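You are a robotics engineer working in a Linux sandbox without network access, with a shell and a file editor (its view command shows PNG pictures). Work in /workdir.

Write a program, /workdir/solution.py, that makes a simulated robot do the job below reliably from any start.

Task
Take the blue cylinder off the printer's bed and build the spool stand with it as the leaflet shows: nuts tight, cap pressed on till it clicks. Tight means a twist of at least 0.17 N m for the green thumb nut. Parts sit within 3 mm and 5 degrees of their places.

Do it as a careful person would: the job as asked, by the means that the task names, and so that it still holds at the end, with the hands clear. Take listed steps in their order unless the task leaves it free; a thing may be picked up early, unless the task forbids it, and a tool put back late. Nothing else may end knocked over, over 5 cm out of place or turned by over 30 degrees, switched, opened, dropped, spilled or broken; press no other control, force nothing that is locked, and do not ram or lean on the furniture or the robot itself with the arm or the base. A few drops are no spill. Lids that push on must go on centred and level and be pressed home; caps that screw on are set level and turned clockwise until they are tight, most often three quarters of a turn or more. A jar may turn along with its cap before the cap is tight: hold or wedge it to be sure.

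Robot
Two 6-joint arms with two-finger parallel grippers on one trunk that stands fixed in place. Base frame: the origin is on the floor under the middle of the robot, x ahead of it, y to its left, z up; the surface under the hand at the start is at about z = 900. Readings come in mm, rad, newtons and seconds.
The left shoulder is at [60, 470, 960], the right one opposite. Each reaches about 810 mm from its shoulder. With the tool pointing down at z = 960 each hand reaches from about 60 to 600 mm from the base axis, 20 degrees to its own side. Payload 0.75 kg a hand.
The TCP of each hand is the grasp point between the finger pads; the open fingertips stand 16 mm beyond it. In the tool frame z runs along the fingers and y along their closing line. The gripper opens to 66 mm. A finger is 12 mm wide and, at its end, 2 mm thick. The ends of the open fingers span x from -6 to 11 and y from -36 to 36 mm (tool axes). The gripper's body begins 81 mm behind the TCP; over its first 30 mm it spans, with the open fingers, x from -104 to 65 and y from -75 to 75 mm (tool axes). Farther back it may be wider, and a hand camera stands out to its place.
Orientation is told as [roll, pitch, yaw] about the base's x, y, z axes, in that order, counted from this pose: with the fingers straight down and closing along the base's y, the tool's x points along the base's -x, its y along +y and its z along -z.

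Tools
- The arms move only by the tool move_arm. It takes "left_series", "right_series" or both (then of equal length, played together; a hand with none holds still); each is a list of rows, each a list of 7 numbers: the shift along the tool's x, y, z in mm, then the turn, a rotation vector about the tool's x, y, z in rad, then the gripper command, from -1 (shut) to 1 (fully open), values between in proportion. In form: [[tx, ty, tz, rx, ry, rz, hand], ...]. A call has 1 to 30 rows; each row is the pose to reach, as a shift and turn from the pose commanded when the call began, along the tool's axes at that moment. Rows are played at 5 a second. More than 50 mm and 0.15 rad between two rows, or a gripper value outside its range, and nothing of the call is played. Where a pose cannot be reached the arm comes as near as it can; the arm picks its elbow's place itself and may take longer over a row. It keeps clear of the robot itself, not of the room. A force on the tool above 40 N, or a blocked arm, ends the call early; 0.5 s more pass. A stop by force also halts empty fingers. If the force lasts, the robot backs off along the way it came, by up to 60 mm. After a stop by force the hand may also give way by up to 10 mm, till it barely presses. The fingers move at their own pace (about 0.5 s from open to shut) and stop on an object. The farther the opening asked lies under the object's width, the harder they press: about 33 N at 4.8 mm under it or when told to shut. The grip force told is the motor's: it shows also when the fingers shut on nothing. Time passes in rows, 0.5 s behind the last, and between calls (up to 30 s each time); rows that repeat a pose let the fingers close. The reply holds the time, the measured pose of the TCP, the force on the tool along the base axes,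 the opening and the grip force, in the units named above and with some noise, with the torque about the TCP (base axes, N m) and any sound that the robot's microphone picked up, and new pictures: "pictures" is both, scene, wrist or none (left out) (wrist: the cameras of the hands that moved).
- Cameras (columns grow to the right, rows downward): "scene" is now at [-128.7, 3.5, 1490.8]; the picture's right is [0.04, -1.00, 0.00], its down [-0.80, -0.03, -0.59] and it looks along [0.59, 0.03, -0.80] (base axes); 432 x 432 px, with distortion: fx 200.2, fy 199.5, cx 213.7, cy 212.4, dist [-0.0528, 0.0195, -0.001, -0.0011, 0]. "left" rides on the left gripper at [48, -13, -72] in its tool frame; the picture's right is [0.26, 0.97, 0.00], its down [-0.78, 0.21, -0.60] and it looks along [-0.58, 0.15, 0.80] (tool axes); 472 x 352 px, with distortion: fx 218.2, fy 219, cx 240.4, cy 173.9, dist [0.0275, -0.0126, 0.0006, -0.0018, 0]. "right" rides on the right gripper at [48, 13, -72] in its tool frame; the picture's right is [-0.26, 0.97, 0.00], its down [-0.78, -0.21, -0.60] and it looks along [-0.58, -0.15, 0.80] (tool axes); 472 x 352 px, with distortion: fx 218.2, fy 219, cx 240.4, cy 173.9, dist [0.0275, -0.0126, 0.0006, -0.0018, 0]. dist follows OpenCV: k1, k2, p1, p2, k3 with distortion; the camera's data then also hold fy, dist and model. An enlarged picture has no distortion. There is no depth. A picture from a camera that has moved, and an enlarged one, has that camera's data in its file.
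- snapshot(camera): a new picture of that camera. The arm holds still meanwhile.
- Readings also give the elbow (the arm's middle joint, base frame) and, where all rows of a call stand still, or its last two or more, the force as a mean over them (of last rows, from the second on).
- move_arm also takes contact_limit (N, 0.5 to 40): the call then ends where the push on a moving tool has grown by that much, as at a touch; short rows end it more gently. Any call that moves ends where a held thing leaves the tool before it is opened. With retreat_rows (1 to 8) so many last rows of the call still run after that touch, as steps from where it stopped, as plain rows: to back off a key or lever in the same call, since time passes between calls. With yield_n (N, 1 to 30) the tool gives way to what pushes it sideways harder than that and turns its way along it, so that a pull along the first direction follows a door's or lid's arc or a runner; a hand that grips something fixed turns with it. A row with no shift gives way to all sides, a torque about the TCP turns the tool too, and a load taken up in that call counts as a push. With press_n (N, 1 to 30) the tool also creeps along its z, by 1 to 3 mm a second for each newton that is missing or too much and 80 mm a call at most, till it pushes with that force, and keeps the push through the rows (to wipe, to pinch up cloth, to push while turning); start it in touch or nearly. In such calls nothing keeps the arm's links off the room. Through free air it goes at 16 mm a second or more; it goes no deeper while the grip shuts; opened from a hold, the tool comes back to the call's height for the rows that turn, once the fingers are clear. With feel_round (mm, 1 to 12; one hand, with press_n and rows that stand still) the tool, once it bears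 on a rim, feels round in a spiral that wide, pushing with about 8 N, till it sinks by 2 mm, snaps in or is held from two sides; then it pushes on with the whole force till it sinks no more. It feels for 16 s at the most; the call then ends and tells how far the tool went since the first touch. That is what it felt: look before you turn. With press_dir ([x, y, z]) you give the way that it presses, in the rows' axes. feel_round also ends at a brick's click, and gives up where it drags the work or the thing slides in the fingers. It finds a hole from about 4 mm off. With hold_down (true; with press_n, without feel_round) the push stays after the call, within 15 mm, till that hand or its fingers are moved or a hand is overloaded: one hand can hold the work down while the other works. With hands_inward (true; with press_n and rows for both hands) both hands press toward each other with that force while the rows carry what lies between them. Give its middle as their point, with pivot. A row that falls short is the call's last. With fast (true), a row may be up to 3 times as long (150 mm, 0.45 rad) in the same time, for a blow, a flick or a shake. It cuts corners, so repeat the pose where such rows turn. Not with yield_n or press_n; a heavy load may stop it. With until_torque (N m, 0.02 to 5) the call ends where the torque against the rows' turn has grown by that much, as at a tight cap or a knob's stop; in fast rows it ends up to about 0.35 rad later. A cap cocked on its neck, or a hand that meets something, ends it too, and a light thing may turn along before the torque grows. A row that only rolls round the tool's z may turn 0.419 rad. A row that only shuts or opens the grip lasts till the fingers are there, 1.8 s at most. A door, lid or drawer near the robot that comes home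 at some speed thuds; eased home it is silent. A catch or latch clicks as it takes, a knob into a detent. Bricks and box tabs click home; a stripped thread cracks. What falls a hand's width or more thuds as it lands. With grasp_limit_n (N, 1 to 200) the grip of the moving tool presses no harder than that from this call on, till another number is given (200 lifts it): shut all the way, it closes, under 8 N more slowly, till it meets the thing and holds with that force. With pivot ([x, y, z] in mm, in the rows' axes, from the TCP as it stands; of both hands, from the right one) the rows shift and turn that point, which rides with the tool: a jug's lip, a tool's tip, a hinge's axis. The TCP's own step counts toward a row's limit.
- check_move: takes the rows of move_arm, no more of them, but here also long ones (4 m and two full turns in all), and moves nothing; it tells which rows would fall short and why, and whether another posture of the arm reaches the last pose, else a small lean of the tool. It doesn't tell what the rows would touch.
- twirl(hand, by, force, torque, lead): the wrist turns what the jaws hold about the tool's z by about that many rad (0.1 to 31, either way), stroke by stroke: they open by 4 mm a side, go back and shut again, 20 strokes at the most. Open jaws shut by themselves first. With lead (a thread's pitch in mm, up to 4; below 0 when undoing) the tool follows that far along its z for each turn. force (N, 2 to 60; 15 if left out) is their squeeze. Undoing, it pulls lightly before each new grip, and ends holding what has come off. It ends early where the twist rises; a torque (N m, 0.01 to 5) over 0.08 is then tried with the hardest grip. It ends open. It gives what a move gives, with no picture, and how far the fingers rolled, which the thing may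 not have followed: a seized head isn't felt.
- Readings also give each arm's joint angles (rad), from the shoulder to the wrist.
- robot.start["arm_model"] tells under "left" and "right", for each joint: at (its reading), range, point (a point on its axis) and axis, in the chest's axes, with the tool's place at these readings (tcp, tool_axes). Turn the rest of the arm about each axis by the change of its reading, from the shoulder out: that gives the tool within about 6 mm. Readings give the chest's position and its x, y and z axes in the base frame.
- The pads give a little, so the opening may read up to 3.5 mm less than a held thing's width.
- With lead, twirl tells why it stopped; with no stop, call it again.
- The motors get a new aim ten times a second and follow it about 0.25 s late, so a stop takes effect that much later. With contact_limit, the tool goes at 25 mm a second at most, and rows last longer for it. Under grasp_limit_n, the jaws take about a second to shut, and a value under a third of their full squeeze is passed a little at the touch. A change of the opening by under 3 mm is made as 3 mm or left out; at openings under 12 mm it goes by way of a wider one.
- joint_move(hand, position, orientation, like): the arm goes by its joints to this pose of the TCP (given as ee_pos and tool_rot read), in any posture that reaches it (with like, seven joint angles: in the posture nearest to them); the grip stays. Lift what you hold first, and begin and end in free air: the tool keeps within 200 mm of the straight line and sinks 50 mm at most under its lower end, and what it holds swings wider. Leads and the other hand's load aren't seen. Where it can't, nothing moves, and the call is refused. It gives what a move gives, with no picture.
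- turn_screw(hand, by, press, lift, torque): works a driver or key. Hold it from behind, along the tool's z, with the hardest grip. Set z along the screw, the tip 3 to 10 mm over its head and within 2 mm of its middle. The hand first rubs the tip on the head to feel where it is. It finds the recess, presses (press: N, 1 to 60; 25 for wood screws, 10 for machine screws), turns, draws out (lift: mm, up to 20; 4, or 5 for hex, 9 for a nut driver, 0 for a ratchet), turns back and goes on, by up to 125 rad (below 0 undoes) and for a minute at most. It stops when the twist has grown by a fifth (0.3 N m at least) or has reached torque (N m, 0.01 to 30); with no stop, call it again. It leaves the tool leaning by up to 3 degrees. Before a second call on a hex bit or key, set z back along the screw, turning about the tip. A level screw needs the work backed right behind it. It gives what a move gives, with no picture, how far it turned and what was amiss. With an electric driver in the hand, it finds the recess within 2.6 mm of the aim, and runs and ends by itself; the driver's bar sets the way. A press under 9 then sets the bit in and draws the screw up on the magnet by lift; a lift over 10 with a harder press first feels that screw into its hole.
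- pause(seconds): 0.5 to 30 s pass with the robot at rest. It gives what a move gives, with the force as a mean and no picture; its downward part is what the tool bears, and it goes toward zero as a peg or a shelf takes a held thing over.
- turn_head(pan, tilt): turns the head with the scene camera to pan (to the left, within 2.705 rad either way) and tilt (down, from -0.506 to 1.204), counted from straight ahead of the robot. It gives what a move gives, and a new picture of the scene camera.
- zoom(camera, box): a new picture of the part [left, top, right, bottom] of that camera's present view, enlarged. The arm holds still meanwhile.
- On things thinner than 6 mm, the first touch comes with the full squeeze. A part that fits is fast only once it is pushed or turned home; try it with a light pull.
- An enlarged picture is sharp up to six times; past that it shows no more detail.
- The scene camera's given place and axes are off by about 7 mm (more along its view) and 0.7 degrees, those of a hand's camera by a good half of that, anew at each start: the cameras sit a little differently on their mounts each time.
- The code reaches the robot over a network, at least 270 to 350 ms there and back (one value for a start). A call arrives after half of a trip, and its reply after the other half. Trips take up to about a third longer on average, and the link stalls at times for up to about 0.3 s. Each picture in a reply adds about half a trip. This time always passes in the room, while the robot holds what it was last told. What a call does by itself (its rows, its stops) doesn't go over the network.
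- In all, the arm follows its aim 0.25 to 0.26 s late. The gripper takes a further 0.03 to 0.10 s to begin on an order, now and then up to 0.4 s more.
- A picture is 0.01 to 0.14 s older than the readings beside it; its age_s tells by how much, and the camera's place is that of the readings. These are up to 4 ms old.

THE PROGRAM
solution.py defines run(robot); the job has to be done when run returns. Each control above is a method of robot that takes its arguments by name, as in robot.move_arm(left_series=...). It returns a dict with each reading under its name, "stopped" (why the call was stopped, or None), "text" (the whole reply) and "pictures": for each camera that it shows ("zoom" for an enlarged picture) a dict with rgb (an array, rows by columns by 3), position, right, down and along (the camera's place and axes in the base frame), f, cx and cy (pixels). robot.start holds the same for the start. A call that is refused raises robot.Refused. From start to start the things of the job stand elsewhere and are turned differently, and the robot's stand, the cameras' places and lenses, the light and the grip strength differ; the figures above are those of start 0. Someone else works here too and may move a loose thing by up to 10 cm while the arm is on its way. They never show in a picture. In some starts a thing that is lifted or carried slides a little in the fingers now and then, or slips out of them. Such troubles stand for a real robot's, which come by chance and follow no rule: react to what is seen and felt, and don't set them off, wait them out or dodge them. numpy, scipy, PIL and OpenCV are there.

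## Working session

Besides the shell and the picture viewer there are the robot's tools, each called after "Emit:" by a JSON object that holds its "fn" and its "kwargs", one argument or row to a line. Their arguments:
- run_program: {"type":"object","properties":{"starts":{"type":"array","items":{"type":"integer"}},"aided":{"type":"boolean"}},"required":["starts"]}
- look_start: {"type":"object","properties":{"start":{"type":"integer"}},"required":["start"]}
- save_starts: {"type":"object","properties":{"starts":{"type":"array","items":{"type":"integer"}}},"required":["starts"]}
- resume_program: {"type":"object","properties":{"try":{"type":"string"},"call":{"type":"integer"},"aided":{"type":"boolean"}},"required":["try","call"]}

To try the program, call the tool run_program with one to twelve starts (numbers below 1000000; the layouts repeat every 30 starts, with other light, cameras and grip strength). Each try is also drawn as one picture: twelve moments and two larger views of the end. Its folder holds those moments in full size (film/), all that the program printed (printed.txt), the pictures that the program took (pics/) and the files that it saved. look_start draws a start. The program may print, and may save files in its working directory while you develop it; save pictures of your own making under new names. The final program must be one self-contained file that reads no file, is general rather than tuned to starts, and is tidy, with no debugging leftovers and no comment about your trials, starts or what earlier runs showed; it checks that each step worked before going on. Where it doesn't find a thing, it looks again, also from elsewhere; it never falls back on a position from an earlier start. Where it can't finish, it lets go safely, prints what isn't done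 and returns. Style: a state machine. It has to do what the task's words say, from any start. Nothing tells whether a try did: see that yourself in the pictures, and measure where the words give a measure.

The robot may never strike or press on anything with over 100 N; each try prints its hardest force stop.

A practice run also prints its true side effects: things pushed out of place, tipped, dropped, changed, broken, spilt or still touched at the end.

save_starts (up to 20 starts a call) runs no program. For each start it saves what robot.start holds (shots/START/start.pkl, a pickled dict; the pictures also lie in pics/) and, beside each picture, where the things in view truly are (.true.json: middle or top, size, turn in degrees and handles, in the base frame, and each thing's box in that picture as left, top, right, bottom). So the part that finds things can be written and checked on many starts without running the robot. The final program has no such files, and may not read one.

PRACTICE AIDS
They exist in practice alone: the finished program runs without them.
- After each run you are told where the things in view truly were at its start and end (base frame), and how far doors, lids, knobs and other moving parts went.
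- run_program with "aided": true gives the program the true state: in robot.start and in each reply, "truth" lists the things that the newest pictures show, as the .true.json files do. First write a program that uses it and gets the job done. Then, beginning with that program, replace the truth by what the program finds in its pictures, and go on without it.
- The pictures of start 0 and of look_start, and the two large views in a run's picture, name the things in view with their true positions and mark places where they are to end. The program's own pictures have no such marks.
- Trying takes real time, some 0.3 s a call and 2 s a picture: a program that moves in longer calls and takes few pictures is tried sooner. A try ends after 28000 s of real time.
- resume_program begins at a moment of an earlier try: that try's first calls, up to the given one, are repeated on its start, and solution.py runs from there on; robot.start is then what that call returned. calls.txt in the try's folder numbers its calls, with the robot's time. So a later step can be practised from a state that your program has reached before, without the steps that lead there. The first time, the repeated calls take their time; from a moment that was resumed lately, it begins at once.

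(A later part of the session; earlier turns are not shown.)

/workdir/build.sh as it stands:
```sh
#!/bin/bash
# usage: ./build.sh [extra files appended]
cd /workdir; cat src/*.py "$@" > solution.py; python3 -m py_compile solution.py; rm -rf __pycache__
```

View /workdir/runs/030_start123/film.png

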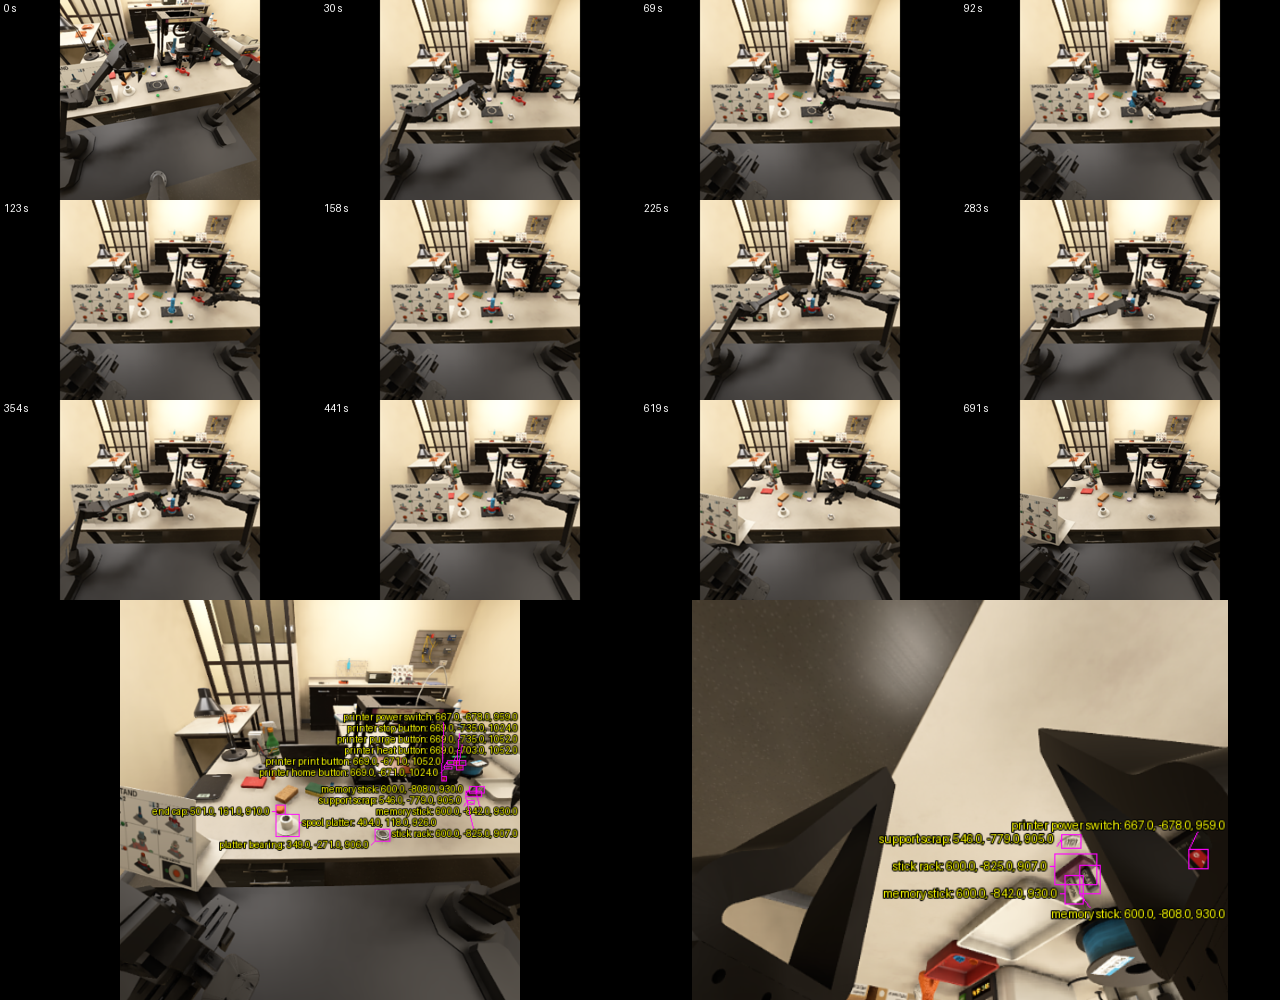

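```bash
cd /workdir && ls runs/030_start123/pics | grep png | tail -45 | tr '\n' ' '; cat dev/mont.py; cat src/50_arm.py
```

```text
209_zoom.png 212_zoom.png 216_zoom.png 219_zoom.png 222_zoom.png 232_zoom.png 234_zoom.png 239_zoom.png 241_zoom.png 242_zoom.png 245_zoom.png 246_zoom.png 260_zoom.png 261_zoom.png 262_zoom.png 269_zoom.png 270_zoom.png 271_zoom.png 278_zoom.png 279_zoom.png 280_zoom.png 286_zoom.png 287_zoom.png 288_zoom.png 295_zoom.png 296_zoom.png 297_zoom.png 303_zoom.png 304_zoom.png 305_zoom.png 312_zoom.png 313_zoom.png 314_zoom.png 321_zoom.png 322_zoom.png 323_zoom.png 329_zoom.png 330_zoom.png 331_zoom.png 338_zoom.png 339_zoom.png 340_zoom.png 346_zoom.png 347_zoom.png 348_zoom.png import sys,cv2,numpy as np
def mont(files,out,cols=3,scale=1.0,labels=True):
    ims=[cv2.imread(f) if isinstance(f,str) else f for f in files]
    ims=[cv2.resize(i,None,fx=scale,fy=scale,interpolation=cv2.INTER_CUBIC if scale>1 else cv2.INTER_AREA) for i in ims]
    h=max(i.shape[0] for i in ims);w=max(i.shape[1] for i in ims)
    rows=(len(ims)+cols-1)//cols
    M=np.zeros((rows*h,cols*w,3),np.uint8)
    for k,i in enumerate(ims):
        if labels and isinstance(files[k],str): cv2.putText(i,files[k].split('/')[-1][:-4],(2,12),0,0.4,(0,255,255),1)
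        M[k//cols*h:k//cols*h+i.shape[0],k%cols*w:k%cols*w+i.shape[1]]=i
    cv2.imwrite(out,M)
if __name__=='__main__':
    mont(sys.argv[3:],'/tmp/m.png',int(sys.argv[1]),float(sys.argv[2]))
# ---------------------------------------------------------------- driving the robot

JOINT_SIGNS = {"left": np.array([-1, 1, 1, -1, 1, -1]), "right": np.ones(6)}
STIFFNESS = 1000 * np.array([43.0, 265.0, 227.0, 10.4, 37.0, 10.4])
ROWS_PER_CALL = 30
REST = {"left": np.array([-2.0, -0.12, 1.6, 0, 1.66, 0]), "right": np.array([-0.75, -0.25, 1.65, 0, 1.74, 0])}


def motor_lead(q, way):
    """How far each motor must be aimed past its angle against weight and friction, going this way."""
    hand = np.sin(q[1] + q[2] + q[4])
    arm = np.sin(q[1] + ELBOW_CRANK) + 0.65 * np.sin(q[1] + q[2]) + 0.15 * hand
    sag = np.array([0, -2.5 - 17.5 * arm, -6.5, 9 * np.sin(q[3]) * np.sin(q[4]), -2.7 * hand, 0])
    return (sag + way * np.array([3, 5.5 + 11 * arm, 8, 2.5, 3.4, 3.2])) / 1000


class Arm:
    """Drives one arm along true joint angles, aiming each motor ahead by what sag and friction take."""

    def __init__(self, rig, side):
        self.rig, self.belief, self.side, self.camera = rig, rig.belief, side, side + " camera"
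        self.sag_trim, self.friction_trim = np.zeros(6), np.zeros(6)
        self.command, self.adrift = self.read_pose(), False
        self.grip = FULL_OPENING
        self.held = None

    def reading(self, name):
        return np.array(self.rig.reply[f"{self.side}_{name}"], float)

    def read_pose(self):
        return frame(self.reading("ee_pos"), Rotation.from_euler("xyz", self.reading("tool_rot")).as_matrix()) \
            @ turned(y=np.pi)

    def read_joints(self):
        """The joint readings, sharpened by the finer reading of the tool's place."""
        q = np.delete(self.reading("joint angles"), 2) * JOINT_SIGNS[self.side]
        tool = tool_at(self.side, q)
        weights = np.array([10, 10, 10, 2000, 2000, 2000])
        slopes = weights[:, None] * adjoint(inverse(tool)) @ joint_twists(self.side, q)
        misses = weights * to_twist(inverse(tool) @ self.read_pose())
        return q + np.linalg.solve(slopes.T @ slopes + 2000 ** 2 * np.eye(6), slopes.T @ misses)

    @property
    def joints(self):
        return self.belief.joints(self.side)

    @property
    def pose(self):
        return self.belief.pose(self.side)

    @property
    def opening(self):
        return float(self.reading("opening"))

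    def holding(self, pose):
        """The pose of the tool that has its part at this pose, spun so that the jaws close across it."""
        hold = inverse(self.belief.local[self.held])
        spin = np.pi / 2 - bearing_of(hold[:, 1])
        return pose @ turned(z=spin if shape_of(self.held).round else spin - wrapped(spin, np.pi)) @ hold

    def grounded(self, pose):
        """The pose of the tool, lowered or raised until its part or a finger touches the bench."""
        balls = FINGER_BALLS[:, :3] + (0, self.opening / 2, 4)
        part = carry(self.belief.local[self.held], shape_of(self.held).rims)
        return raised(pose, TABLE_Z - carry(pose, np.vstack([part, balls, balls * (1, -1, 1)]))[:, 2].min())

    def solve(self, pose):
        q = joints_for(self.side, pose @ inverse(self.belief.local[self.side]))
        if q is None:
            raise Setback(f"a pose is out of the {self.side} arm's reach")
        return q

    def aim(self, q, way):
        return q - self.belief.zero[self.side] + motor_lead(q, way) + self.sag_trim + way * self.friction_trim

    def conclude(self, reply, command):
        """Notes what the motors now aim at; after a stop that has to be guessed from where the arm is."""
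        why = reply["stopped"] or ("out of reach" in reply["text"] and "a row was out of reach")
        self.command = tool_at(self.side, self.aim(self.joints, 0)) if why else command
        if why:
            for arm in self.rig.arms.values():
                arm.adrift = True
            raise Setback(f"the {self.side} arm: {why}")

    def play(self, poses, **options):
        """Sends commanded poses as rows."""
        for first in range(0, len(poses), ROWS_PER_CALL):
            batch = poses[first:first + ROWS_PER_CALL]
            rows = [[*map(float, to_twist(inverse(self.command) @ pose)), 2 * self.grip / FULL_OPENING - 1]
                    for pose in batch]
            self.conclude(self.rig.call("move_arm", **{self.side + "_series": rows}, **options), batch[-1])

    def open_to(self, opening):
        self.grip = min(opening, FULL_OPENING)
        self.play([self.command] * 2)

    def follow(self, path, pace=30.0, push=None, jaws=None, **options):
        """Sets the jaws, then goes through joint angles at a pace in mm a row.

        In touch with something it pushes down with so many newtons; in free air it learns from what it misses.
        """
        here, poses = self.joints, [self.command] * (1 if jaws is None else 2)
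        self.grip = self.grip if jaws is None else min(jaws, FULL_OPENING)
        for q in path:
            way = np.clip((q - here) / 0.0008, -1, 1)
            here = np.where(abs(way) == 1, q, here)
            load = -(push or 0) * np.r_[UP, np.cross(tool_at(self.side, q)[:3, 3], UP)]
            give = load @ joint_twists(self.side, q) / STIFFNESS
            start, end = poses[-1], tool_at(self.side, self.aim(q, way) + give)
            shift, turn = apart(start, end)
            count = int(max(shift / pace, turn / (0.3 if options.get("fast") else 0.148))) + 1
            poses += [blend(start, end, (k + 1) / count) for k in range(count)]
        self.play(poses[1:] + poses[-1:] * (push is None), **options)
        if push is None and path[-1][2] > 0.9 and not self.adrift:
            short = 0.15 * np.clip(path[-1] - self.joints, -0.005, 0.005) * (abs(way) == 1)
            self.sag_trim = np.clip(self.sag_trim + short, -0.009, 0.009)
            self.friction_trim = np.clip(self.friction_trim + way * short, -0.006, 0.006)

    def glide(self, goal, start=None, pace=15.0, **options):
        """Moves the tool along a straight line."""
        start = self.pose if start is None else start
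        count = int(apart(start, goal)[0] / (0.9 * pace)) + 1
        self.follow([self.solve(blend(start, goal, (k + 1) / count)) for k in range(count)], pace, **options)

    def settle(self, goal, across, upright=2.5, tries=4):
        """Corrects the tool's pose until it is that near to the goal."""
        for _ in range(tries):
            miss = self.pose[:3, 3] - goal[:3, 3]
            if length(miss[:2]) < across and abs(miss[2]) < upright and apart(goal, self.pose)[1] < across / 40:
                break
            self.glide(goal)

    def swing_to_rest(self):
        """Lets the robot go there by its joints, after which the motors' aim is known exactly."""
        aim = self.aim(REST[self.side], 0)
        pose = tool_at(self.side, aim)
        angles = Rotation.from_matrix((pose @ turned(y=np.pi))[:3, :3]).as_euler("xyz")
        like = np.insert(aim * JOINT_SIGNS[self.side], 2, 0)
        self.conclude(self.rig.call("joint_move", hand=self.side, position=pose[:3, 3].tolist(),
                                    orientation=angles.tolist(), like=like.tolist()), pose)
        self.adrift, self.sag_trim = False, np.zeros(6)

    def path(self, corners):
        """Joint angles from here through these corners; the forearm is rolled level where the wrist is straight."""
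        steps = (0.07, 0.07, 0.11, 0.12, 0.12, 0.12)
        path = np.vstack([np.linspace(a, b, 2 + int((abs(b - a) / steps).max()))[1:]
                          for a, b in zip([self.joints] + corners, corners)])
        reads = path[:-1] - self.belief.zero[self.side]
        roll = reads[:, 3] * np.clip((0.4 - abs(reads[:, 4])) / 0.25, 0, 1)
        path[:-1] += np.outer(roll, (0, 0, 0, -1, 0, 1))
        return path

    def move(self, goal):
        """Takes the arm to these joint angles by a way that is clear of all known things."""
        self.follow(Room(self.rig, self.side, load=self.held).route(goal), pace=48)

    @property
    def resting(self):
        return abs(self.joints - REST[self.side]).max() < 0.2

    def rest(self):
        if self.adrift or not self.resting:
            self.move(REST[self.side])
            self.swing_to_rest()

    def back_off(self):
        poses = (backed(self.pose, distance) for distance in (50, 35, 20))
        self.glide(next((pose for pose in poses if joints_for(self.side, backed(pose, 5)) is not None), self.pose))


class Rig:
    """The robot with its arms and cameras, and the belief that they feed."""

    def __init__(self, robot):
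        self.robot, self.reply, self.belief = robot, robot.start, Belief()
        self.arms = {side: Arm(self, side) for side in SIDES}
        self.lenses = {name: View(name, picture) for name, picture in robot.start["pictures"].items()}
        self.clicked, self.whim = False, 0.0
        self.note(robot.start)

    def note(self, reply):
        self.reply = reply
        self.clicked |= bool(re.search("heard:.*(snap|click)", reply.get("text", "")))
        for side, arm in self.arms.items():
            self.belief.arm_moved(side, arm.read_joints())
        return reply

    def call(self, control, **arguments):
        try:
            return self.note(getattr(self.robot, control)(**arguments))
        except self.robot.Refused as refusal:
            raise Setback(f"{control} was refused: {refusal}") from refusal

    def face_table(self):
        picture = self.call("turn_head", pan=0.0, tilt=0.7)["pictures"]["scene"]
        axes = Rotation.from_matrix(np.transpose([picture[axis] for axis in ("right", "down", "along")]))
        self.belief.put(SCENE, None, frame(picture["position"], axes.as_matrix()), (5, 5, 8, 0.01, 0.01, 0.01))

    def view(self, camera, points, margin=12.0):
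        """An enlarged picture of these points, or None if the camera does not face them."""
        lens, to_camera = self.lenses[kind_of(camera)], inverse(self.belief.pose(camera))
        points = carry(to_camera, points)
        if not lens.sees(points).any():
            return None
        pixels = np.vstack([lens.pixels(points + (k, k, 0)) for k in (-margin, margin)]).clip(0, lens.size)
        half = lens.size * np.clip((np.ptp(pixels, axis=0) / lens.size).max(), 1 / 6, 1) / 2
        middle = np.clip((pixels.min(0) + pixels.max(0)) / 2, half, lens.size - half)
        box = [int(round(edge)) for edge in (*(middle - half), *(middle + half))]
        picture = self.robot.zoom(camera=kind_of(camera), box=box)["pictures"]["zoom"]
        balls, wedges = [], []
        for arm in self.arms.values():
            hand = to_camera @ arm.pose
            for faces in finger_faces(arm.opening):
                normals = faces[:, :3] @ hand[:3, :3].T
                wedges.append(np.c_[normals, faces[:, 3] + normals @ hand[:3, 3]])
            if arm.camera != camera:
                balls.append(body_balls(arm.side, arm.joints, arm.opening)[2 * len(FINGER_BALLS):])
        balls = np.vstack(balls)
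        return View(camera, picture, np.c_[carry(to_camera, balls[:, :3]), balls[:, 3] + 5], wedges)

    def views(self, cameras, names, margin=12.0):
        points = np.vstack([carry(self.belief.pose(name), shape_of(name).skin) for name in names])
        return list(filter(None, (self.view(camera, points, margin) for camera in cameras)))
```

```bash
cd /workdir/runs/030_start123/pics && python3 ../../../dev/mont.py 3 1 232_zoom.png 234_zoom.png 239_zoom.png 241_zoom.png 242_zoom.png 245_zoom.png 246_zoom.png 260_zoom.png 261_zoom.png; ls | tail -100 | grep -v "png" | head -30 | tr '\n' ' '
```

```text
193_zoom.json 196_zoom.json 199_zoom.json 203_zoom.json 206_zoom.json 209_zoom.json 212_zoom.json 216_zoom.json 219_zoom.json 222_zoom.json 232_zoom.json 234_zoom.json 239_zoom.json 241_zoom.json 242_zoom.json 245_zoom.json 246_zoom.json 260_zoom.json 261_zoom.json 262_zoom.json 269_zoom.json 270_zoom.json 271_zoom.json 278_zoom.json 279_zoom.json 280_zoom.json 286_zoom.json 287_zoom.json 288_zoom.json 295_zoom.json 
```

View /tmp/m.png

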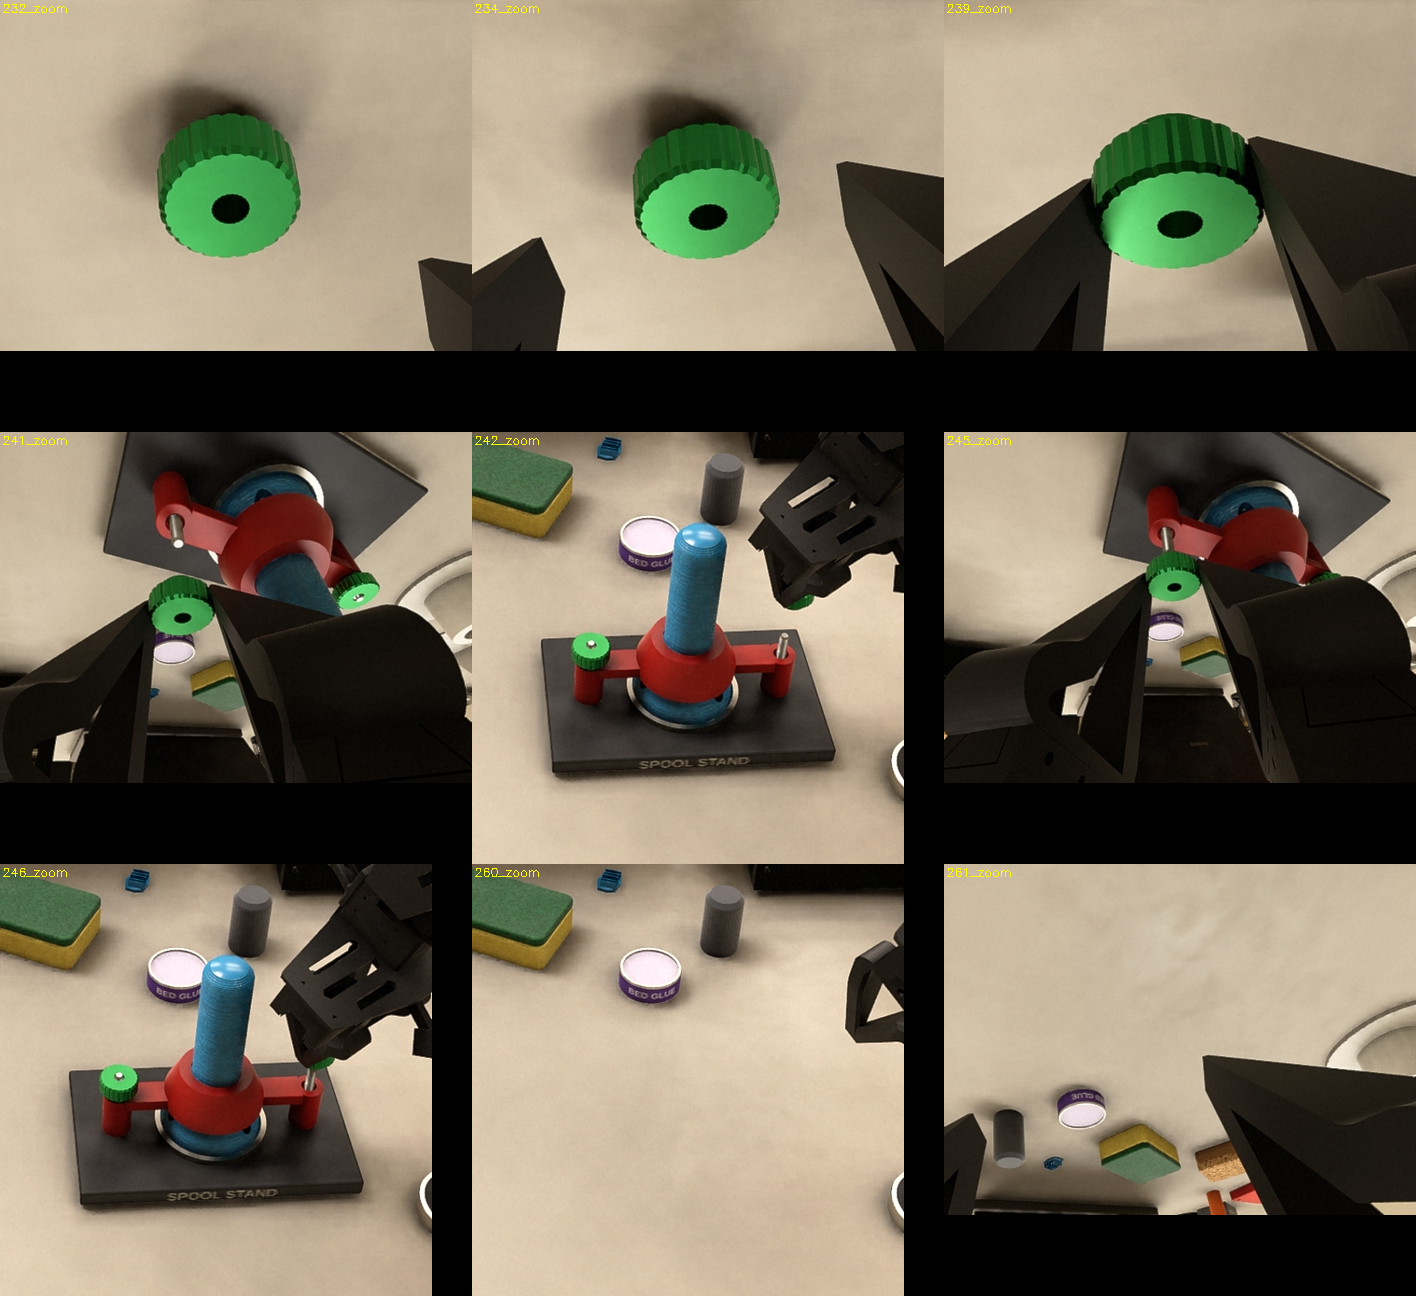

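```bash
cd /workdir && cat > solution.py <<'EOF'
import numpy as np
def show(r):
    print(r['text'].split('truth')[0][:900].replace('\n',' | '))
    for t in r.get('truth',[]):
        if any(k in t['name'] for k in('nut','stand base','clamp','cylinder')): print('  ',t['name'],t['centre'],t.get('yaw'),t.get('tilt'))
def run(robot):
    show(robot.start)
    show(robot.zoom(camera='right',box=[150,110,330,245]))
    show(robot.zoom(camera='scene',box=[200,190,272,262]))
    show(robot.snapshot(camera='scene'))
EOF
```

```text
(no output)
```

Emit:
{"fn": "resume_program", "kwargs": {
  "try": "030_start123",
  "call": 211,
  "aided": true
}}

```text
start 123: the program ran to its end; ended at 462 s after 3 calls; force stops 0; side effects: st nut0 is still touched; picture: runs/031_start123/film.png
truly, at the start (base frame, mm): spool stand base middle [416.0, -120.0, 931.0], turned 92.0 degrees; blue cylinder middle [779.0, -367.0, 1061.0], turned 32.0 degrees; cone clamp middle [536.0, -391.0, 925.0], turned -133.0 degrees; platter bearing middle [349.0, -271.0, 906.0], turned 103.0 degrees; spool platter middle [404.0, 118.0, 926.0], turned -88.0 degrees; green thumb nut middle [515.0, -226.0, 907.0], turned -45.0 degrees; green thumb nut middle [308.0, -103.0, 907.0], turned 66.0 degrees; end cap middle [501.0, 161.0, 910.0], turned 4.0 degrees; sanding block middle [605.0, 140.0, 915.0], turned -32.0 degrees; open glue pot middle [570.0, -115.0, 909.0], turned -90.0 degrees; foam glue dabber middle [615.0, -175.0, 925.0]; sponge middle [635.0, -5.0, 916.0]; spool stand leaflet middle [400.0, 420.0, 1033.0], turned -90.0 degrees; cable chain middle [705.0, -363.0, 1229.0], slid to 0.0 (shut 0.0, open 52.0)
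truly, at the end (base frame, mm): spool stand base middle [415.0, -120.0, 931.0], turned 92.0 degrees; blue cylinder middle [415.0, -120.0, 982.0], turned 75.0 degrees; cone clamp middle [415.0, -120.0, 939.0], turned -88.0 degrees; platter bearing middle [349.0, -271.0, 906.0], turned 103.0 degrees; spool platter middle [404.0, 118.0, 926.0], turned -88.0 degrees; green thumb nut middle [417.0, -182.0, 977.0], turned -18.0 degrees; green thumb nut middle [413.0, -58.0, 953.0], turned 45.0 degrees; end cap middle [501.0, 161.0, 910.0], turned 4.0 degrees; open glue pot middle [570.0, -115.0, 909.0], turned -90.0 degrees; foam glue dabber middle [615.0, -175.0, 925.0]; sponge middle [635.0, -5.0, 916.0]; support scrap middle [701.0, -94.0, 905.0], turned -20.0 degrees; sanding block middle [605.0, 140.0, 915.0], turned -32.0 degrees; print bed middle [747.0, -422.0, 984.0], slid to 150.0 (shut 0.0, open 150.0); laptop lid middle [784.0, 4.0, 1022.0], turned to 123.0 degrees (shut 0.0, open 135.0); cable chain middle [705.0, -363.0, 1229.0], slid to 0.0 (shut 0.0, open 52.0)
truly, parts that move: cable chain slides from 0 (shut) to 52 (open) mm: 0 at the start, 0 to 0 on the way, 0 at the end; printer print button slides from 0 (shut) to 2 (open) mm: -0 at the start, -0 to -0 on the way, -0 at the end; printer heat button slides from 0 (shut) to 2 (open) mm: -0 at the start, -0 to -0 on the way, -0 at the end; printer home button slides from 0 (shut) to 2 (open) mm: -0 at the start, -0 to -0 on the way, -0 at the end; printer bed out button slides from 0 (shut) to 2 (open) mm: -0 at the start, -0 to -0 on the way, -0 at the end; printer unload button slides from 0 (shut) to 2 (open) mm: -0 at the start, -0 to -0 on the way, -0 at the end; printer stop button slides from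 0 (shut) to 2 (open) mm: -0 at the start, -0 to -0 on the way, -0 at the end; printer load button slides from 0 (shut) to 2 (open) mm: -0 at the start, -0 to -0 on the way, -0 at the end
time_s: 460.0 | left_ee_pos: [-85.4, 172.0, 1095.3] | left_tool_rot: [-0.063, -0.051, -1.99] | left_ft_force: [-0.4, -0.6, 0.2] | left_wrist_torque: [0.01, 0.03, -0.01] | left_opening: 37.7 | left_gripper_force: 0.1 | left_joint angles: [1.988, -0.122, 0.0, 1.593, 0.063, 1.62, 0.0] | left_elbow: [50.9, 448.9, 1264.9] | right_ee_pos: [415.6, -176.9, 994.4] | right_tool_rot: [-0.079, -0.395, 0.768] | right_ft_force: [-6.7, -6.5, -2.2] | right_wrist_torque: [-0.21, 0.23, -0.05] | right_opening: 23.9 | right_gripper_force: 23.0 | right_joint angles: [0.714, 0.112, 0.0, 1.705, -0.072, 0.93, -0.009] | right_elbow: [130.1, -409.0, 1251.0] | right joints allow a turn about the tool's z of: [2.967, -2.967] | chest position: [0.1, -0.0, 959.9] | chest axes: [[1.0, 0.0, 0.0], [0.0, 1.0, 0.0], [0.0, 0.0, 1.0]] | head pan, tilt: [0.0, 0.702]
   spool stand base [415.0, -120.0, 931.0] 92.0 0
   blue cylinder [415.0, -120.0, 982.0] 75.0 0
   cone clamp [415.0, -120.0, 939.0] -88.0 0
   green thumb nut [417.0, -182.0, 977.0] -18.0 2
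   green thumb nut [413.0, -58.0, 953.0] 45.0 0
2.61 times; it has an f, cx and cy of its own
   spool stand base [415.0, -120.0, 931.0] 92.0 0
   blue cylinder [415.0, -120.0, 982.0] 75.0 0
   cone clamp [415.0, -120.0, 939.0] -88.0 0
   green thumb nut [417.0, -182.0, 977.0] -18.0 2
   green thumb nut [413.0, -58.0, 953.0] 45.0 0
5.93 times; it has an f, cx and cy of its own
   spool stand base [415.0, -120.0, 931.0] 92.0 0
   blue cylinder [415.0, -120.0, 982.0] 75.0 0
   cone clamp [415.0, -120.0, 939.0] -88.0 0
   green thumb nut [417.0, -182.0, 977.0] -18.0 2
   green thumb nut [413.0, -58.0, 953.0] 45.0 0
taken
   spool stand base [415.0, -120.0, 931.0] 92.0 0
   blue cylinder [415.0, -120.0, 982.0] 75.0 0
   cone clamp [415.0, -120.0, 939.0] -88.0 0
   green thumb nut [417.0, -182.0, 977.0] -18.0 2
   green thumb nut [413.0, -58.0, 953.0] 45.0 0
```

Emit:
{"fn": "resume_program", "kwargs": {
  "try": "030_start123",
  "call": 212,
  "aided": true
}}

```text
start 123: the program ran to its end; ended at 464 s after 3 calls; force stops 1, the hardest at 61 N; side effects: blue cylinder on the floor; st base on the floor; st clamp on the floor; base plate was pushed out of place; gauge was pushed out of place; scale was pushed out of place; picture: runs/032_start123/film.png
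truly, at the start (base frame, mm): spool stand base middle [416.0, -120.0, 931.0], turned 92.0 degrees; blue cylinder middle [779.0, -367.0, 1061.0], turned 32.0 degrees; cone clamp middle [536.0, -391.0, 925.0], turned -133.0 degrees; platter bearing middle [349.0, -271.0, 906.0], turned 103.0 degrees; spool platter middle [404.0, 118.0, 926.0], turned -88.0 degrees; green thumb nut middle [515.0, -226.0, 907.0], turned -45.0 degrees; green thumb nut middle [308.0, -103.0, 907.0], turned 66.0 degrees; end cap middle [501.0, 161.0, 910.0], turned 4.0 degrees; sanding block middle [605.0, 140.0, 915.0], turned -32.0 degrees; open glue pot middle [570.0, -115.0, 909.0], turned -90.0 degrees; foam glue dabber middle [615.0, -175.0, 925.0]; sponge middle [635.0, -5.0, 916.0]; spool stand leaflet middle [400.0, 420.0, 1033.0], turned -90.0 degrees; cable chain middle [705.0, -363.0, 1229.0], slid to 0.0 (shut 0.0, open 52.0)
truly, at the end (base frame, mm): platter bearing middle [349.0, -271.0, 906.0], turned 103.0 degrees; spool platter middle [404.0, 118.0, 926.0], turned -88.0 degrees; end cap middle [501.0, 161.0, 910.0], turned 4.0 degrees; open glue pot middle [570.0, -115.0, 909.0], turned -90.0 degrees; foam glue dabber middle [615.0, -175.0, 925.0]; sponge middle [635.0, -5.0, 916.0]; support scrap middle [701.0, -94.0, 905.0], turned -20.0 degrees; sanding block middle [605.0, 140.0, 915.0], turned -32.0 degrees; print bed middle [747.0, -422.0, 984.0], slid to 150.0 (shut 0.0, open 150.0); laptop lid middle [784.0, 4.0, 1022.0], turned to 123.0 degrees (shut 0.0, open 135.0); cable chain middle [705.0, -363.0, 1229.0], slid to 0.0 (shut 0.0, open 52.0)
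truly, parts that move: cable chain slides from 0 (shut) to 52 (open) mm: 0 at the start, 0 to 0 on the way, 0 at the end; print bed slides from 0 (shut) to 150 (open) mm: 150 at the start, 150 to 150 on the way, 150 at the end; laptop lid turns from 0 (shut) to 135 (open) degrees: 123 at the start, 123 to 123 on the way, 123 at the end
time_s: 462.1 | left_ee_pos: [-85.5, 172.1, 1095.4] | left_tool_rot: [-0.063, -0.051, -1.99] | left_ft_force: [-0.7, -0.9, 2.0] | left_wrist_torque: [0.22, -0.08, -0.02] | left_opening: 37.7 | left_gripper_force: 0.1 | left_joint angles: [1.988, -0.122, 0.0, 1.593, 0.063, 1.62, 0.0] | left_elbow: [50.9, 448.9, 1264.9] | right_ee_pos: [417.5, -179.2, 988.2] | right_tool_rot: [-0.077, -0.403, 0.787] | right_ft_force: [-2.7, -2.9, -2.4] | right_wrist_torque: [0.14, -0.09, -0.07] | right_opening: 0.0 | right_gripper_force: 18.1 | right_joint angles: [0.702, 0.112, 0.0, 1.73, -0.054, 0.895, -0.045] | right_elbow: [131.1, -410.0, 1251.0] | right joints allow a turn about the tool's z of: [2.967, -2.967] | chest position: [0.1, -0.0, 959.9] | chest axes: [[1.0, 0.0, 0.0], [0.0, 1.0, 0.0], [0.0, 0.0, 1.0]] | head pan, tilt: [0.0, 0.702] | heard: click, thud, thud | stops so far: 1, the hardest at 61 N | stopped in row 5 (right hand): the fo
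   spool stand base [577.0, 555.0, 948.0] -28.0 10
   blue cylinder [568.0, 556.0, 998.0] -45.0 10
   cone clamp [576.0, 555.0, 956.0] 152.0 10
   green thumb nut [518.0, 583.0, 966.0] 120.0 10
   green thumb nut [627.0, 526.0, 979.0] -72.0 10
2.61 times; it has an f, cx and cy of its own
   spool stand base [551.0, 783.0, 779.0] 85.0 55
   blue cylinder [537.0, 824.0, 808.0] 60.0 56
   cone clamp [549.0, 789.0, 783.0] -95.0 55
   green thumb nut [540.0, 767.0, 844.0] -132.0 55
   green thumb nut [548.0, 838.0, 742.0] 39.0 55
5.93 times; it has an f, cx and cy of its own
   spool stand base [544.0, 924.0, 31.0] -137.0 0
   blue cylinder [544.0, 923.0, 82.0] -151.0 0
   cone clamp [544.0, 923.0, 39.0] 43.0 0
   green thumb nut [589.0, 966.0, 59.0] 11.0 0
   green thumb nut [498.0, 881.0, 53.0] -180.0 0
taken
   spool stand base [544.0, 924.0, 31.0] -137.0 0
   blue cylinder [544.0, 923.0, 82.0] -151.0 0
   cone clamp [544.0, 923.0, 39.0] 43.0 0
   green thumb nut [589.0, 966.0, 59.0] 11.0 0
   green thumb nut [498.0, 881.0, 53.0] -180.0 0
```

```bash
cd /workdir; cat > dev/probe.py <<'EOF'
import numpy as np
from scipy.spatial.transform import Rotation
def show(r,tag=''):
    extra=[l for l in r['text'].split('\n') if l.startswith(('heard','stopped'))]
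    print(tag,r.get('right_ee_pos'),r.get('right_ft_force'),r.get('right_opening'),extra,[(t['centre'],t.get('yaw'),t.get('tilt')) for t in r.get('truth',[]) if 'stand base' in t['name'] or 'nut' in t['name'] and t['centre'][1]<-100])
def mv(robot,r,shifts,**k):
    R=Rotation.from_euler('xyz',r['right_tool_rot']).as_matrix()@np.diag([-1,1,-1])
    return robot.move_arm(right_series=[[*map(float,R.T@np.array(s,float)),0,0,0,-1] for s in shifts],**k)
EOF
cat dev/probe.py > solution.py; cat >> solution.py <<'EOF'
def run(robot):
    r=robot.start;show(r)
    for k in range(14):
        r=mv(robot,r,[(0,0,-2)],pictures='wrist');show(r,k)
        if r['stopped']: break
EOF
```

```text
(no output)
```

Emit:
{"fn": "resume_program", "kwargs": {
  "try": "030_start123",
  "call": 211,
  "aided": true
}}

```text
start 123: the program ran to its end; ended at 478 s after 14 calls; force stops 0; side effects: st nut0 is still touched; picture: runs/033_start123/film.png
truly, at the start (base frame, mm): spool stand base middle [416.0, -120.0, 931.0], turned 92.0 degrees; blue cylinder middle [779.0, -367.0, 1061.0], turned 32.0 degrees; cone clamp middle [536.0, -391.0, 925.0], turned -133.0 degrees; platter bearing middle [349.0, -271.0, 906.0], turned 103.0 degrees; spool platter middle [404.0, 118.0, 926.0], turned -88.0 degrees; green thumb nut middle [515.0, -226.0, 907.0], turned -45.0 degrees; green thumb nut middle [308.0, -103.0, 907.0], turned 66.0 degrees; end cap middle [501.0, 161.0, 910.0], turned 4.0 degrees; sanding block middle [605.0, 140.0, 915.0], turned -32.0 degrees; open glue pot middle [570.0, -115.0, 909.0], turned -90.0 degrees; foam glue dabber middle [615.0, -175.0, 925.0]; sponge middle [635.0, -5.0, 916.0]; spool stand leaflet middle [400.0,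 420.0, 1033.0], turned -90.0 degrees; cable chain middle [705.0, -363.0, 1229.0], slid to 0.0 (shut 0.0, open 52.0)
truly, at the end (base frame, mm): spool stand base middle [415.0, -120.0, 931.0], turned 92.0 degrees; blue cylinder middle [415.0, -120.0, 982.0], turned 75.0 degrees; cone clamp middle [415.0, -120.0, 939.0], turned -88.0 degrees; platter bearing middle [349.0, -271.0, 906.0], turned 103.0 degrees; spool platter middle [404.0, 118.0, 926.0], turned -88.0 degrees; green thumb nut middle [424.0, -175.0, 967.0], turned -13.0 degrees; green thumb nut middle [413.0, -58.0, 953.0], turned 45.0 degrees; end cap middle [501.0, 161.0, 910.0], turned 4.0 degrees; open glue pot middle [570.0, -115.0, 909.0], turned -90.0 degrees; foam glue dabber middle [615.0, -175.0, 925.0]; sponge middle [635.0, -5.0, 916.0]; sanding block middle [605.0, 140.0, 915.0], turned -32.0 degrees; laptop lid middle [784.0, 4.0, 1022.0], turned to 123.0 degrees (shut 0.0, open 135.0); print bed middle [747.0, -422.0, 984.0], slid to 150.0 (shut 0.0, open 150.0); cable chain middle [705.0, -363.0, 1229.0], slid to 0.0 (shut 0.0, open 52.0)
truly, parts that move: cable chain slides from 0 (shut) to 52 (open) mm: 0 at the start, 0 to 0 on the way, 0 at the end; print bed slides from 0 (shut) to 150 (open) mm: 150 at the start, 150 to 150 on the way, 150 at the end; laptop lid turns from 0 (shut) to 135 (open) degrees: 123 at the start, 123 to 123 on the way, 123 at the end
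 [415.6, -176.9, 994.4] [-6.7, -6.5, -2.2] 23.9 [] [([415.0, -120.0, 931.0], 92.0, 0), ([417.0, -182.0, 977.0], -18.0, 2)]
0 [416.5, -175.9, 993.4] [-5.9, -5.8, -1.1] 23.9 [] [([415.0, -120.0, 931.0], 92.0, 0), ([418.0, -181.0, 976.0], -18.0, 2)]
1 [417.5, -175.1, 993.0] [-4.1, -3.0, 0.9] 23.9 [] [([415.0, -120.0, 931.0], 92.0, 0), ([419.0, -180.0, 975.0], -18.0, 2)]
2 [418.3, -174.4, 993.2] [-1.3, -1.1, 2.9] 23.9 [] [([415.0, -120.0, 931.0], 92.0, 0), ([420.0, -180.0, 976.0], -18.0, 2)]
3 [419.1, -173.7, 992.4] [1.8, 1.6, 5.0] 23.9 [] [([415.0, -120.0, 931.0], 92.0, 0), ([421.0, -179.0, 975.0], -18.0, 1)]
4 [418.4, -173.0, 990.7] [1.0, 2.2, 3.8] 23.9 [] [([415.0, -120.0, 931.0], 92.0, 0), ([420.0, -178.0, 973.0], -17.0, 1)]
5 [418.5, -172.4, 988.8] [0.3, 2.1, 5.0] 23.9 [] [([415.0, -120.0, 931.0], 92.0, 0), ([420.0, -178.0, 971.0], -17.0, 2)]
6 [418.6, -172.5, 987.9] [1.1, 1.1, 6.8] 23.9 [] [([415.0, -120.0, 931.0], 92.0, 0), ([421.0, -178.0, 970.0], -17.0, 2)]
7 [419.3, -171.8, 987.5] [1.3, 2.9, 10.2] 23.9 [] [([415.0, -120.0, 931.0], 92.0, 0), ([421.0, -177.0, 970.0], -17.0, 3)]
8 [419.7, -171.1, 986.8] [3.4, 5.1, 12.2] 23.9 [] [([415.0, -120.0, 931.0], 92.0, 0), ([422.0, -177.0, 970.0], -16.0, 6)]
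9 [420.0, -170.9, 986.7] [2.7, 3.4, 10.9] 23.9 [] [([415.0, -120.0, 931.0], 92.0, 0), ([422.0, -177.0, 970.0], -16.0, 6)]
10 [420.8, -170.7, 986.0] [2.9, 2.8, 12.1] 23.9 [] [([415.0, -120.0, 931.0], 92.0, 0), ([423.0, -176.0, 969.0], -16.0, 10)]
11 [421.1, -170.4, 985.6] [3.4, 3.0, 12.3] 23.7 [] [([415.0, -120.0, 931.0], 92.0, 0), ([423.0, -176.0, 969.0], -15.0, 12)]
12 [421.6, -169.6, 984.9] [4.0, 4.4, 12.8] 23.7 [] [([415.0, -120.0, 931.0], 92.0, 0), ([424.0, -176.0, 968.0], -14.0, 16)]
13 [422.2, -169.1, 983.3] [5.0, 5.3, 12.1] 23.7 [] [([415.0, -120.0, 931.0], 92.0, 0), ([424.0, -175.0, 967.0], -13.0, 24)]
```

```bash
cd /workdir && grep -H "heard" runs/0*/trace.txt | grep -v "heard: snap$" | cut -c1-220 | head -40; grep -H "passed its limit" runs/0*/trace.txt | cut -c1-200 | head -20
```

```text
runs/021_start4/trace.txt: 382  843.6    TEXT heard: pop
runs/022_start2/trace.txt: 317  725.1    TEXT heard: thud | stopped in row 8 (right hand): the held thing left the tool
runs/023_start0/trace.txt: 207  362.9    TEXT heard: thud
runs/023_start0/trace.txt: 254  459.4    TEXT heard: thud
runs/023_start0/trace.txt: 297  533.7    TEXT heard: thud
runs/023_start1/trace.txt: 159  300.9    TEXT heard: thud
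runs/023_start1/trace.txt: 221  410.5    TEXT heard: thud, thud
runs/023_start1/trace.txt: 222  412.3    TEXT heard: thud, thud
runs/023_start1/trace.txt: 324  600.5    TEXT heard: thud
runs/023_start20/trace.txt: 105  208.9    TEXT heard: thud
runs/023_start20/trace.txt: 192  363.2    TEXT heard: thud
runs/023_start25/trace.txt: 178  321.8    TEXT heard: thud
runs/023_start25/trace.txt: 225  411.7    TEXT heard: thud
runs/023_start25/trace.txt: 268  488.8    TEXT heard: thud
runs/023_start26/trace.txt:  97  202.5    TEXT heard: thud
runs/023_start26/trace.txt: 152  303.2    TEXT heard: thud
runs/023_start26/trace.txt: 194  382.4    TEXT heard: thud
runs/023_start26/trace.txt: 238  464.0    TEXT heard: thud
runs/023_start27/trace.txt:  93  182.7    TEXT heard: thud
runs/023_start27/trace.txt: 183  329.4    TEXT heard: thud
runs/023_start28/trace.txt: 134  288.2    TEXT heard: thud
runs/023_start28/trace.txt: 236  481.2    TEXT heard: thud, thud
runs/023_start28/trace.txt: 310  618.7    TEXT heard: thud
runs/023_start28/trace.txt: 359  718.3    TEXT heard: thud
runs/023_start29/trace.txt: 212  393.3    TEXT heard: thud
runs/023_start3/trace.txt:  83  162.9    TEXT heard: thud
runs/023_start3/trace.txt: 409  832.4    TEXT heard: thud
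runs/023_start3/trace.txt: 457  921.2    TEXT heard: thud
runs/023_start5/trace.txt: 312  661.2    TEXT heard: thud
runs/023_start5/trace.txt: 359  744.9    TEXT heard: thud
runs/023_start7/trace.txt:  41   93.6    TEXT heard: thud
runs/023_start7/trace.txt:  94  200.4    TEXT heard: thud
runs/023_start7/trace.txt: 142  293.8    TEXT heard: thud
runs/023_start7/trace.txt: 239  458.7    TEXT heard: thud
runs/023_start8/trace.txt:  41   93.4    TEXT heard: thud
runs/023_start8/trace.txt: 215  425.2    TEXT heard: thud
runs/023_start8/trace.txt: 347  692.2    TEXT heard: thud
runs/023_start8/trace.txt: 348  694.1    TEXT heard: thud
runs/025_start72/trace.txt: 745 1521.2    TEXT heard: thud, thud
runs/026_start60/trace.txt: 262  502.6    TEXT heard: thud
runs/019_start0/trace.txt: 330  757.2    TEXT stops so far: 1, the hardest at 40 N | stopped in row 2 (left hand): the force on the tool passed its limit at 40 N (the readings are from after the stop)
runs/019_start0/trace.txt: 330  757.2 SETBACK the left arm: stopped in row 2 (left hand): the force on the tool passed its limit at 40 N (the readings are from after the stop); the commanded pose is n
runs/019_start0/trace.txt: 344  785.4    TEXT stops so far: 2, the hardest at 40 N | stopped in row 7 (left hand): the force on the tool passed its limit at 40 N (the readings are from after the stop)
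runs/019_start0/trace.txt: 344  785.4 SETBACK the left arm: stopped in row 7 (left hand): the force on the tool passed its limit at 40 N (the readings are from after the stop); the commanded pose is n
runs/019_start0/trace.txt: 358  813.1    TEXT stops so far: 3, the hardest at 40 N | stopped in row 4 (left hand): the force on the tool passed its limit at 40 N (the readings are from after the stop)
runs/019_start0/trace.txt: 358  813.1 SETBACK the left arm: stopped in row 4 (left hand): the force on the tool passed its limit at 40 N (the readings are from after the stop); the commanded pose is n
runs/019_start0/trace.txt: 370  837.9    TEXT stops so far: 4, the hardest at 40 N | stopped in row 7 (left hand): the force on the tool passed its limit at 40 N (the readings are from after the stop)
runs/019_start0/trace.txt: 370  837.9 SETBACK the left arm: stopped in row 7 (left hand): the force on the tool passed its limit at 40 N (the readings are from after the stop); the commanded pose is n
runs/019_start0/trace.txt: 384  865.4    TEXT stops so far: 5, the hardest at 45 N | stopped in row 6 (left hand): the force on the tool passed its limit at 45 N (the readings are from after the stop)
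runs/019_start0/trace.txt: 384  865.4 SETBACK the left arm: stopped in row 6 (left hand): the force on the tool passed its limit at 45 N (the readings are from after the stop); the commanded pose is n
runs/019_start0/trace.txt: 397  891.9    TEXT stops so far: 6, the hardest at 45 N | stopped in row 6 (left hand): the force on the tool passed its limit at 40 N (the readings are from after the stop)
runs/019_start0/trace.txt: 397  891.9 SETBACK the left arm: stopped in row 6 (left hand): the force on the tool passed its limit at 40 N (the readings are from after the stop); the commanded pose is n
runs/019_start1/trace.txt: 361  803.2    TEXT stops so far: 1, the hardest at 44 N | stopped in row 4 (left hand): the force on the tool passed its limit at 44 N (the readings are from after the stop)
runs/019_start1/trace.txt: 361  803.2 SETBACK the left arm: stopped in row 4 (left hand): the force on the tool passed its limit at 44 N (the readings are from after the stop); the commanded pose is n
runs/019_start1/trace.txt: 374  830.8    TEXT stops so far: 2, the hardest at 44 N | stopped in row 6 (left hand): the force on the tool passed its limit at 40 N (the readings are from after the stop)
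runs/019_start1/trace.txt: 374  830.8 SETBACK the left arm: stopped in row 6 (left hand): the force on the tool passed its limit at 40 N (the readings are from after the stop); the commanded pose is n
runs/019_start1/trace.txt: 389  860.3    TEXT stops so far: 3, the hardest at 44 N | stopped in row 5 (left hand): the force on the tool passed its limit at 40 N (the readings are from after the stop)
runs/019_start1/trace.txt: 389  860.3 SETBACK the left arm: stopped in row 5 (left hand): the force on the tool passed its limit at 40 N (the readings are from after the stop); the commanded pose is n
runs/019_start1/trace.txt: 404  890.0    TEXT stops so far: 4, the hardest at 44 N | stopped in row 4 (left hand): the force on the tool passed its limit at 40 N (the readings are from after the stop)
runs/019_start1/trace.txt: 404  890.0 SETBACK the left arm: stopped in row 4 (left hand): the force on the tool passed its limit at 40 N (the readings are from after the stop); the commanded pose is n
```

```bash
cd /workdir && grep -A28 "STATE fit second nut" runs/029_start2/trace.txt | grep -v "see . \(base\|clamp\|cyl\)" | cut -c1-170;  awk '/STATE fit second nut/,/STATE check/' runs/029_start2/trace.txt | grep -v " see " | cut -c1-170
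```

```text
 195  432.4 STATE fit second nut tight  real710
 197  432.4   see r nut a ok q0.78 s0.70 c35 e[-6.4 -0.6 -0.1] tilt1/3
 197  432.4   see s nut a NO q0.00 s0.00 c0 e[-6.4 -0.6 -0.1] tilt1/3
 197  432.4   see r nut a ok q0.81 s0.69 c35 e[-6.4 -0.6 -0.1] tilt1/3
 197  432.4   see s nut a NO q0.00 s0.00 c0 e[-6.4 -0.6 -0.1] tilt1/3
 197  432.4   see r nut b ok q0.85 s0.36 c19 e[-7.4 -0.5  1.1] tilt1/0
 197  432.4   see s nut b ok q0.92 s0.85 c26 e[-7.4 -0.4  1. ] tilt1/0
 198  435.1   go r [ 404.1 -146.6  997.6] miss[-0.6  0.1  0.7] dq[ 1 -1 -1  1  3 -2] F[10  8  2] Tz0.01 o23.5
 199  436.5   go r [ 404.1 -146.6  991.6] miss[ 0.3 -0.2 -1.3] dq[ 0  2  1 -1 -1  1] F[-2 -2  1] Tz0.0 o23.5
 201  436.5   see r nut a ok q0.66 s0.71 c34 e[-6.5 -0.6  0.1] tilt0/2
 201  436.5   see s nut a NO q0.00 s0.00 c0 e[-6.5 -0.6  0.1] tilt0/2
 201  436.5   see r nut a ok q0.67 s0.71 c34 e[-6.5 -0.6  0.1] tilt0/2
 201  436.5   see s nut a NO q0.00 s0.00 c0 e[-6.5 -0.6  0.1] tilt0/2
 201  436.5   see r nut a ok q0.64 s0.70 c34 e[-6.5 -0.6  0.1] tilt0/2
 201  436.5   see s nut a NO q0.00 s0.00 c0 e[-6.5 -0.6  0.1] tilt0/2
 201  436.5   see r nut a ok q0.66 s0.71 c34 e[-6.5 -0.6  0.1] tilt0/2
 201  436.5   see s nut a NO q0.00 s0.00 c0 e[-6.5 -0.6  0.1] tilt0/2
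 201  436.5   see r nut a ok q0.64 s0.70 c34 e[-6.5 -0.6  0.1] tilt0/2
 201  436.5   see s nut a NO q0.00 s0.00 c0 e[-6.5 -0.6  0.1] tilt0/2
 201  436.5   see r nut a ok q0.66 s0.71 c34 e[-6.5 -0.6  0.1] tilt0/2
 201  436.5   see s nut a NO q0.00 s0.00 c0 e[-6.5 -0.6  0.1] tilt0/2
 201  436.5   see r nut a NO q0.46 s0.58 c30 e[-6.5 -0.6  0.1] tilt0/2
 201  436.5   see s nut a NO q0.15 s0.49 c19 e[-6.5 -0.6  0.1] tilt0/2
 195  432.4 STATE fit second nut tight  real710
 198  435.1   go r [ 404.1 -146.6  997.6] miss[-0.6  0.1  0.7] dq[ 1 -1 -1  1  3 -2] F[10  8  2] Tz0.01 o23.5
 199  436.5   go r [ 404.1 -146.6  991.6] miss[ 0.3 -0.2 -1.3] dq[ 0  2  1 -1 -1  1] F[-2 -2  1] Tz0.0 o23.5
 202  439.5   go r [ 404.5 -146.6  989.3] miss[-0.9 -0.7 -0.1] dq[ 1 -3  4 -1  0  2] F[-8 -6 -2] Tz-0.04 o23.5
 203  440.8   go r [ 404.5 -146.6  989.4] miss[-0.1  0.3  0.6] dq[ 1 -1 -1  0  1  2] F[-9 -7 -3] Tz0.02 o23.5
 204  442.6   go r [ 404.5 -146.5  977.4] miss[ 0.1 -0.1  1. ] dq[ 0  1 -5 -1  7  2] F[2 2 5] Tz0.0 o23.5
 205  443.8   go r [ 404.5 -146.5  971.4] miss[0.3 0.4 1.9] dq[ 1  0 -7 -2  8  2] F[ 3  1 12] Tz0.04 o23.3
 205  443.8   lowered 51.8 of 52
 206  445.3   grip r 36.3 -> 36.3 0.0
 207  447.5   go r [ 392.3 -158.3 1018.5] miss[-0.6 -0.4 -0.1] dq[-1 -2  3  3 -1 -5] F[-2 -1 -7] Tz0.0 o36.3
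 207  447.5 STATE check second nut tight  real732
```

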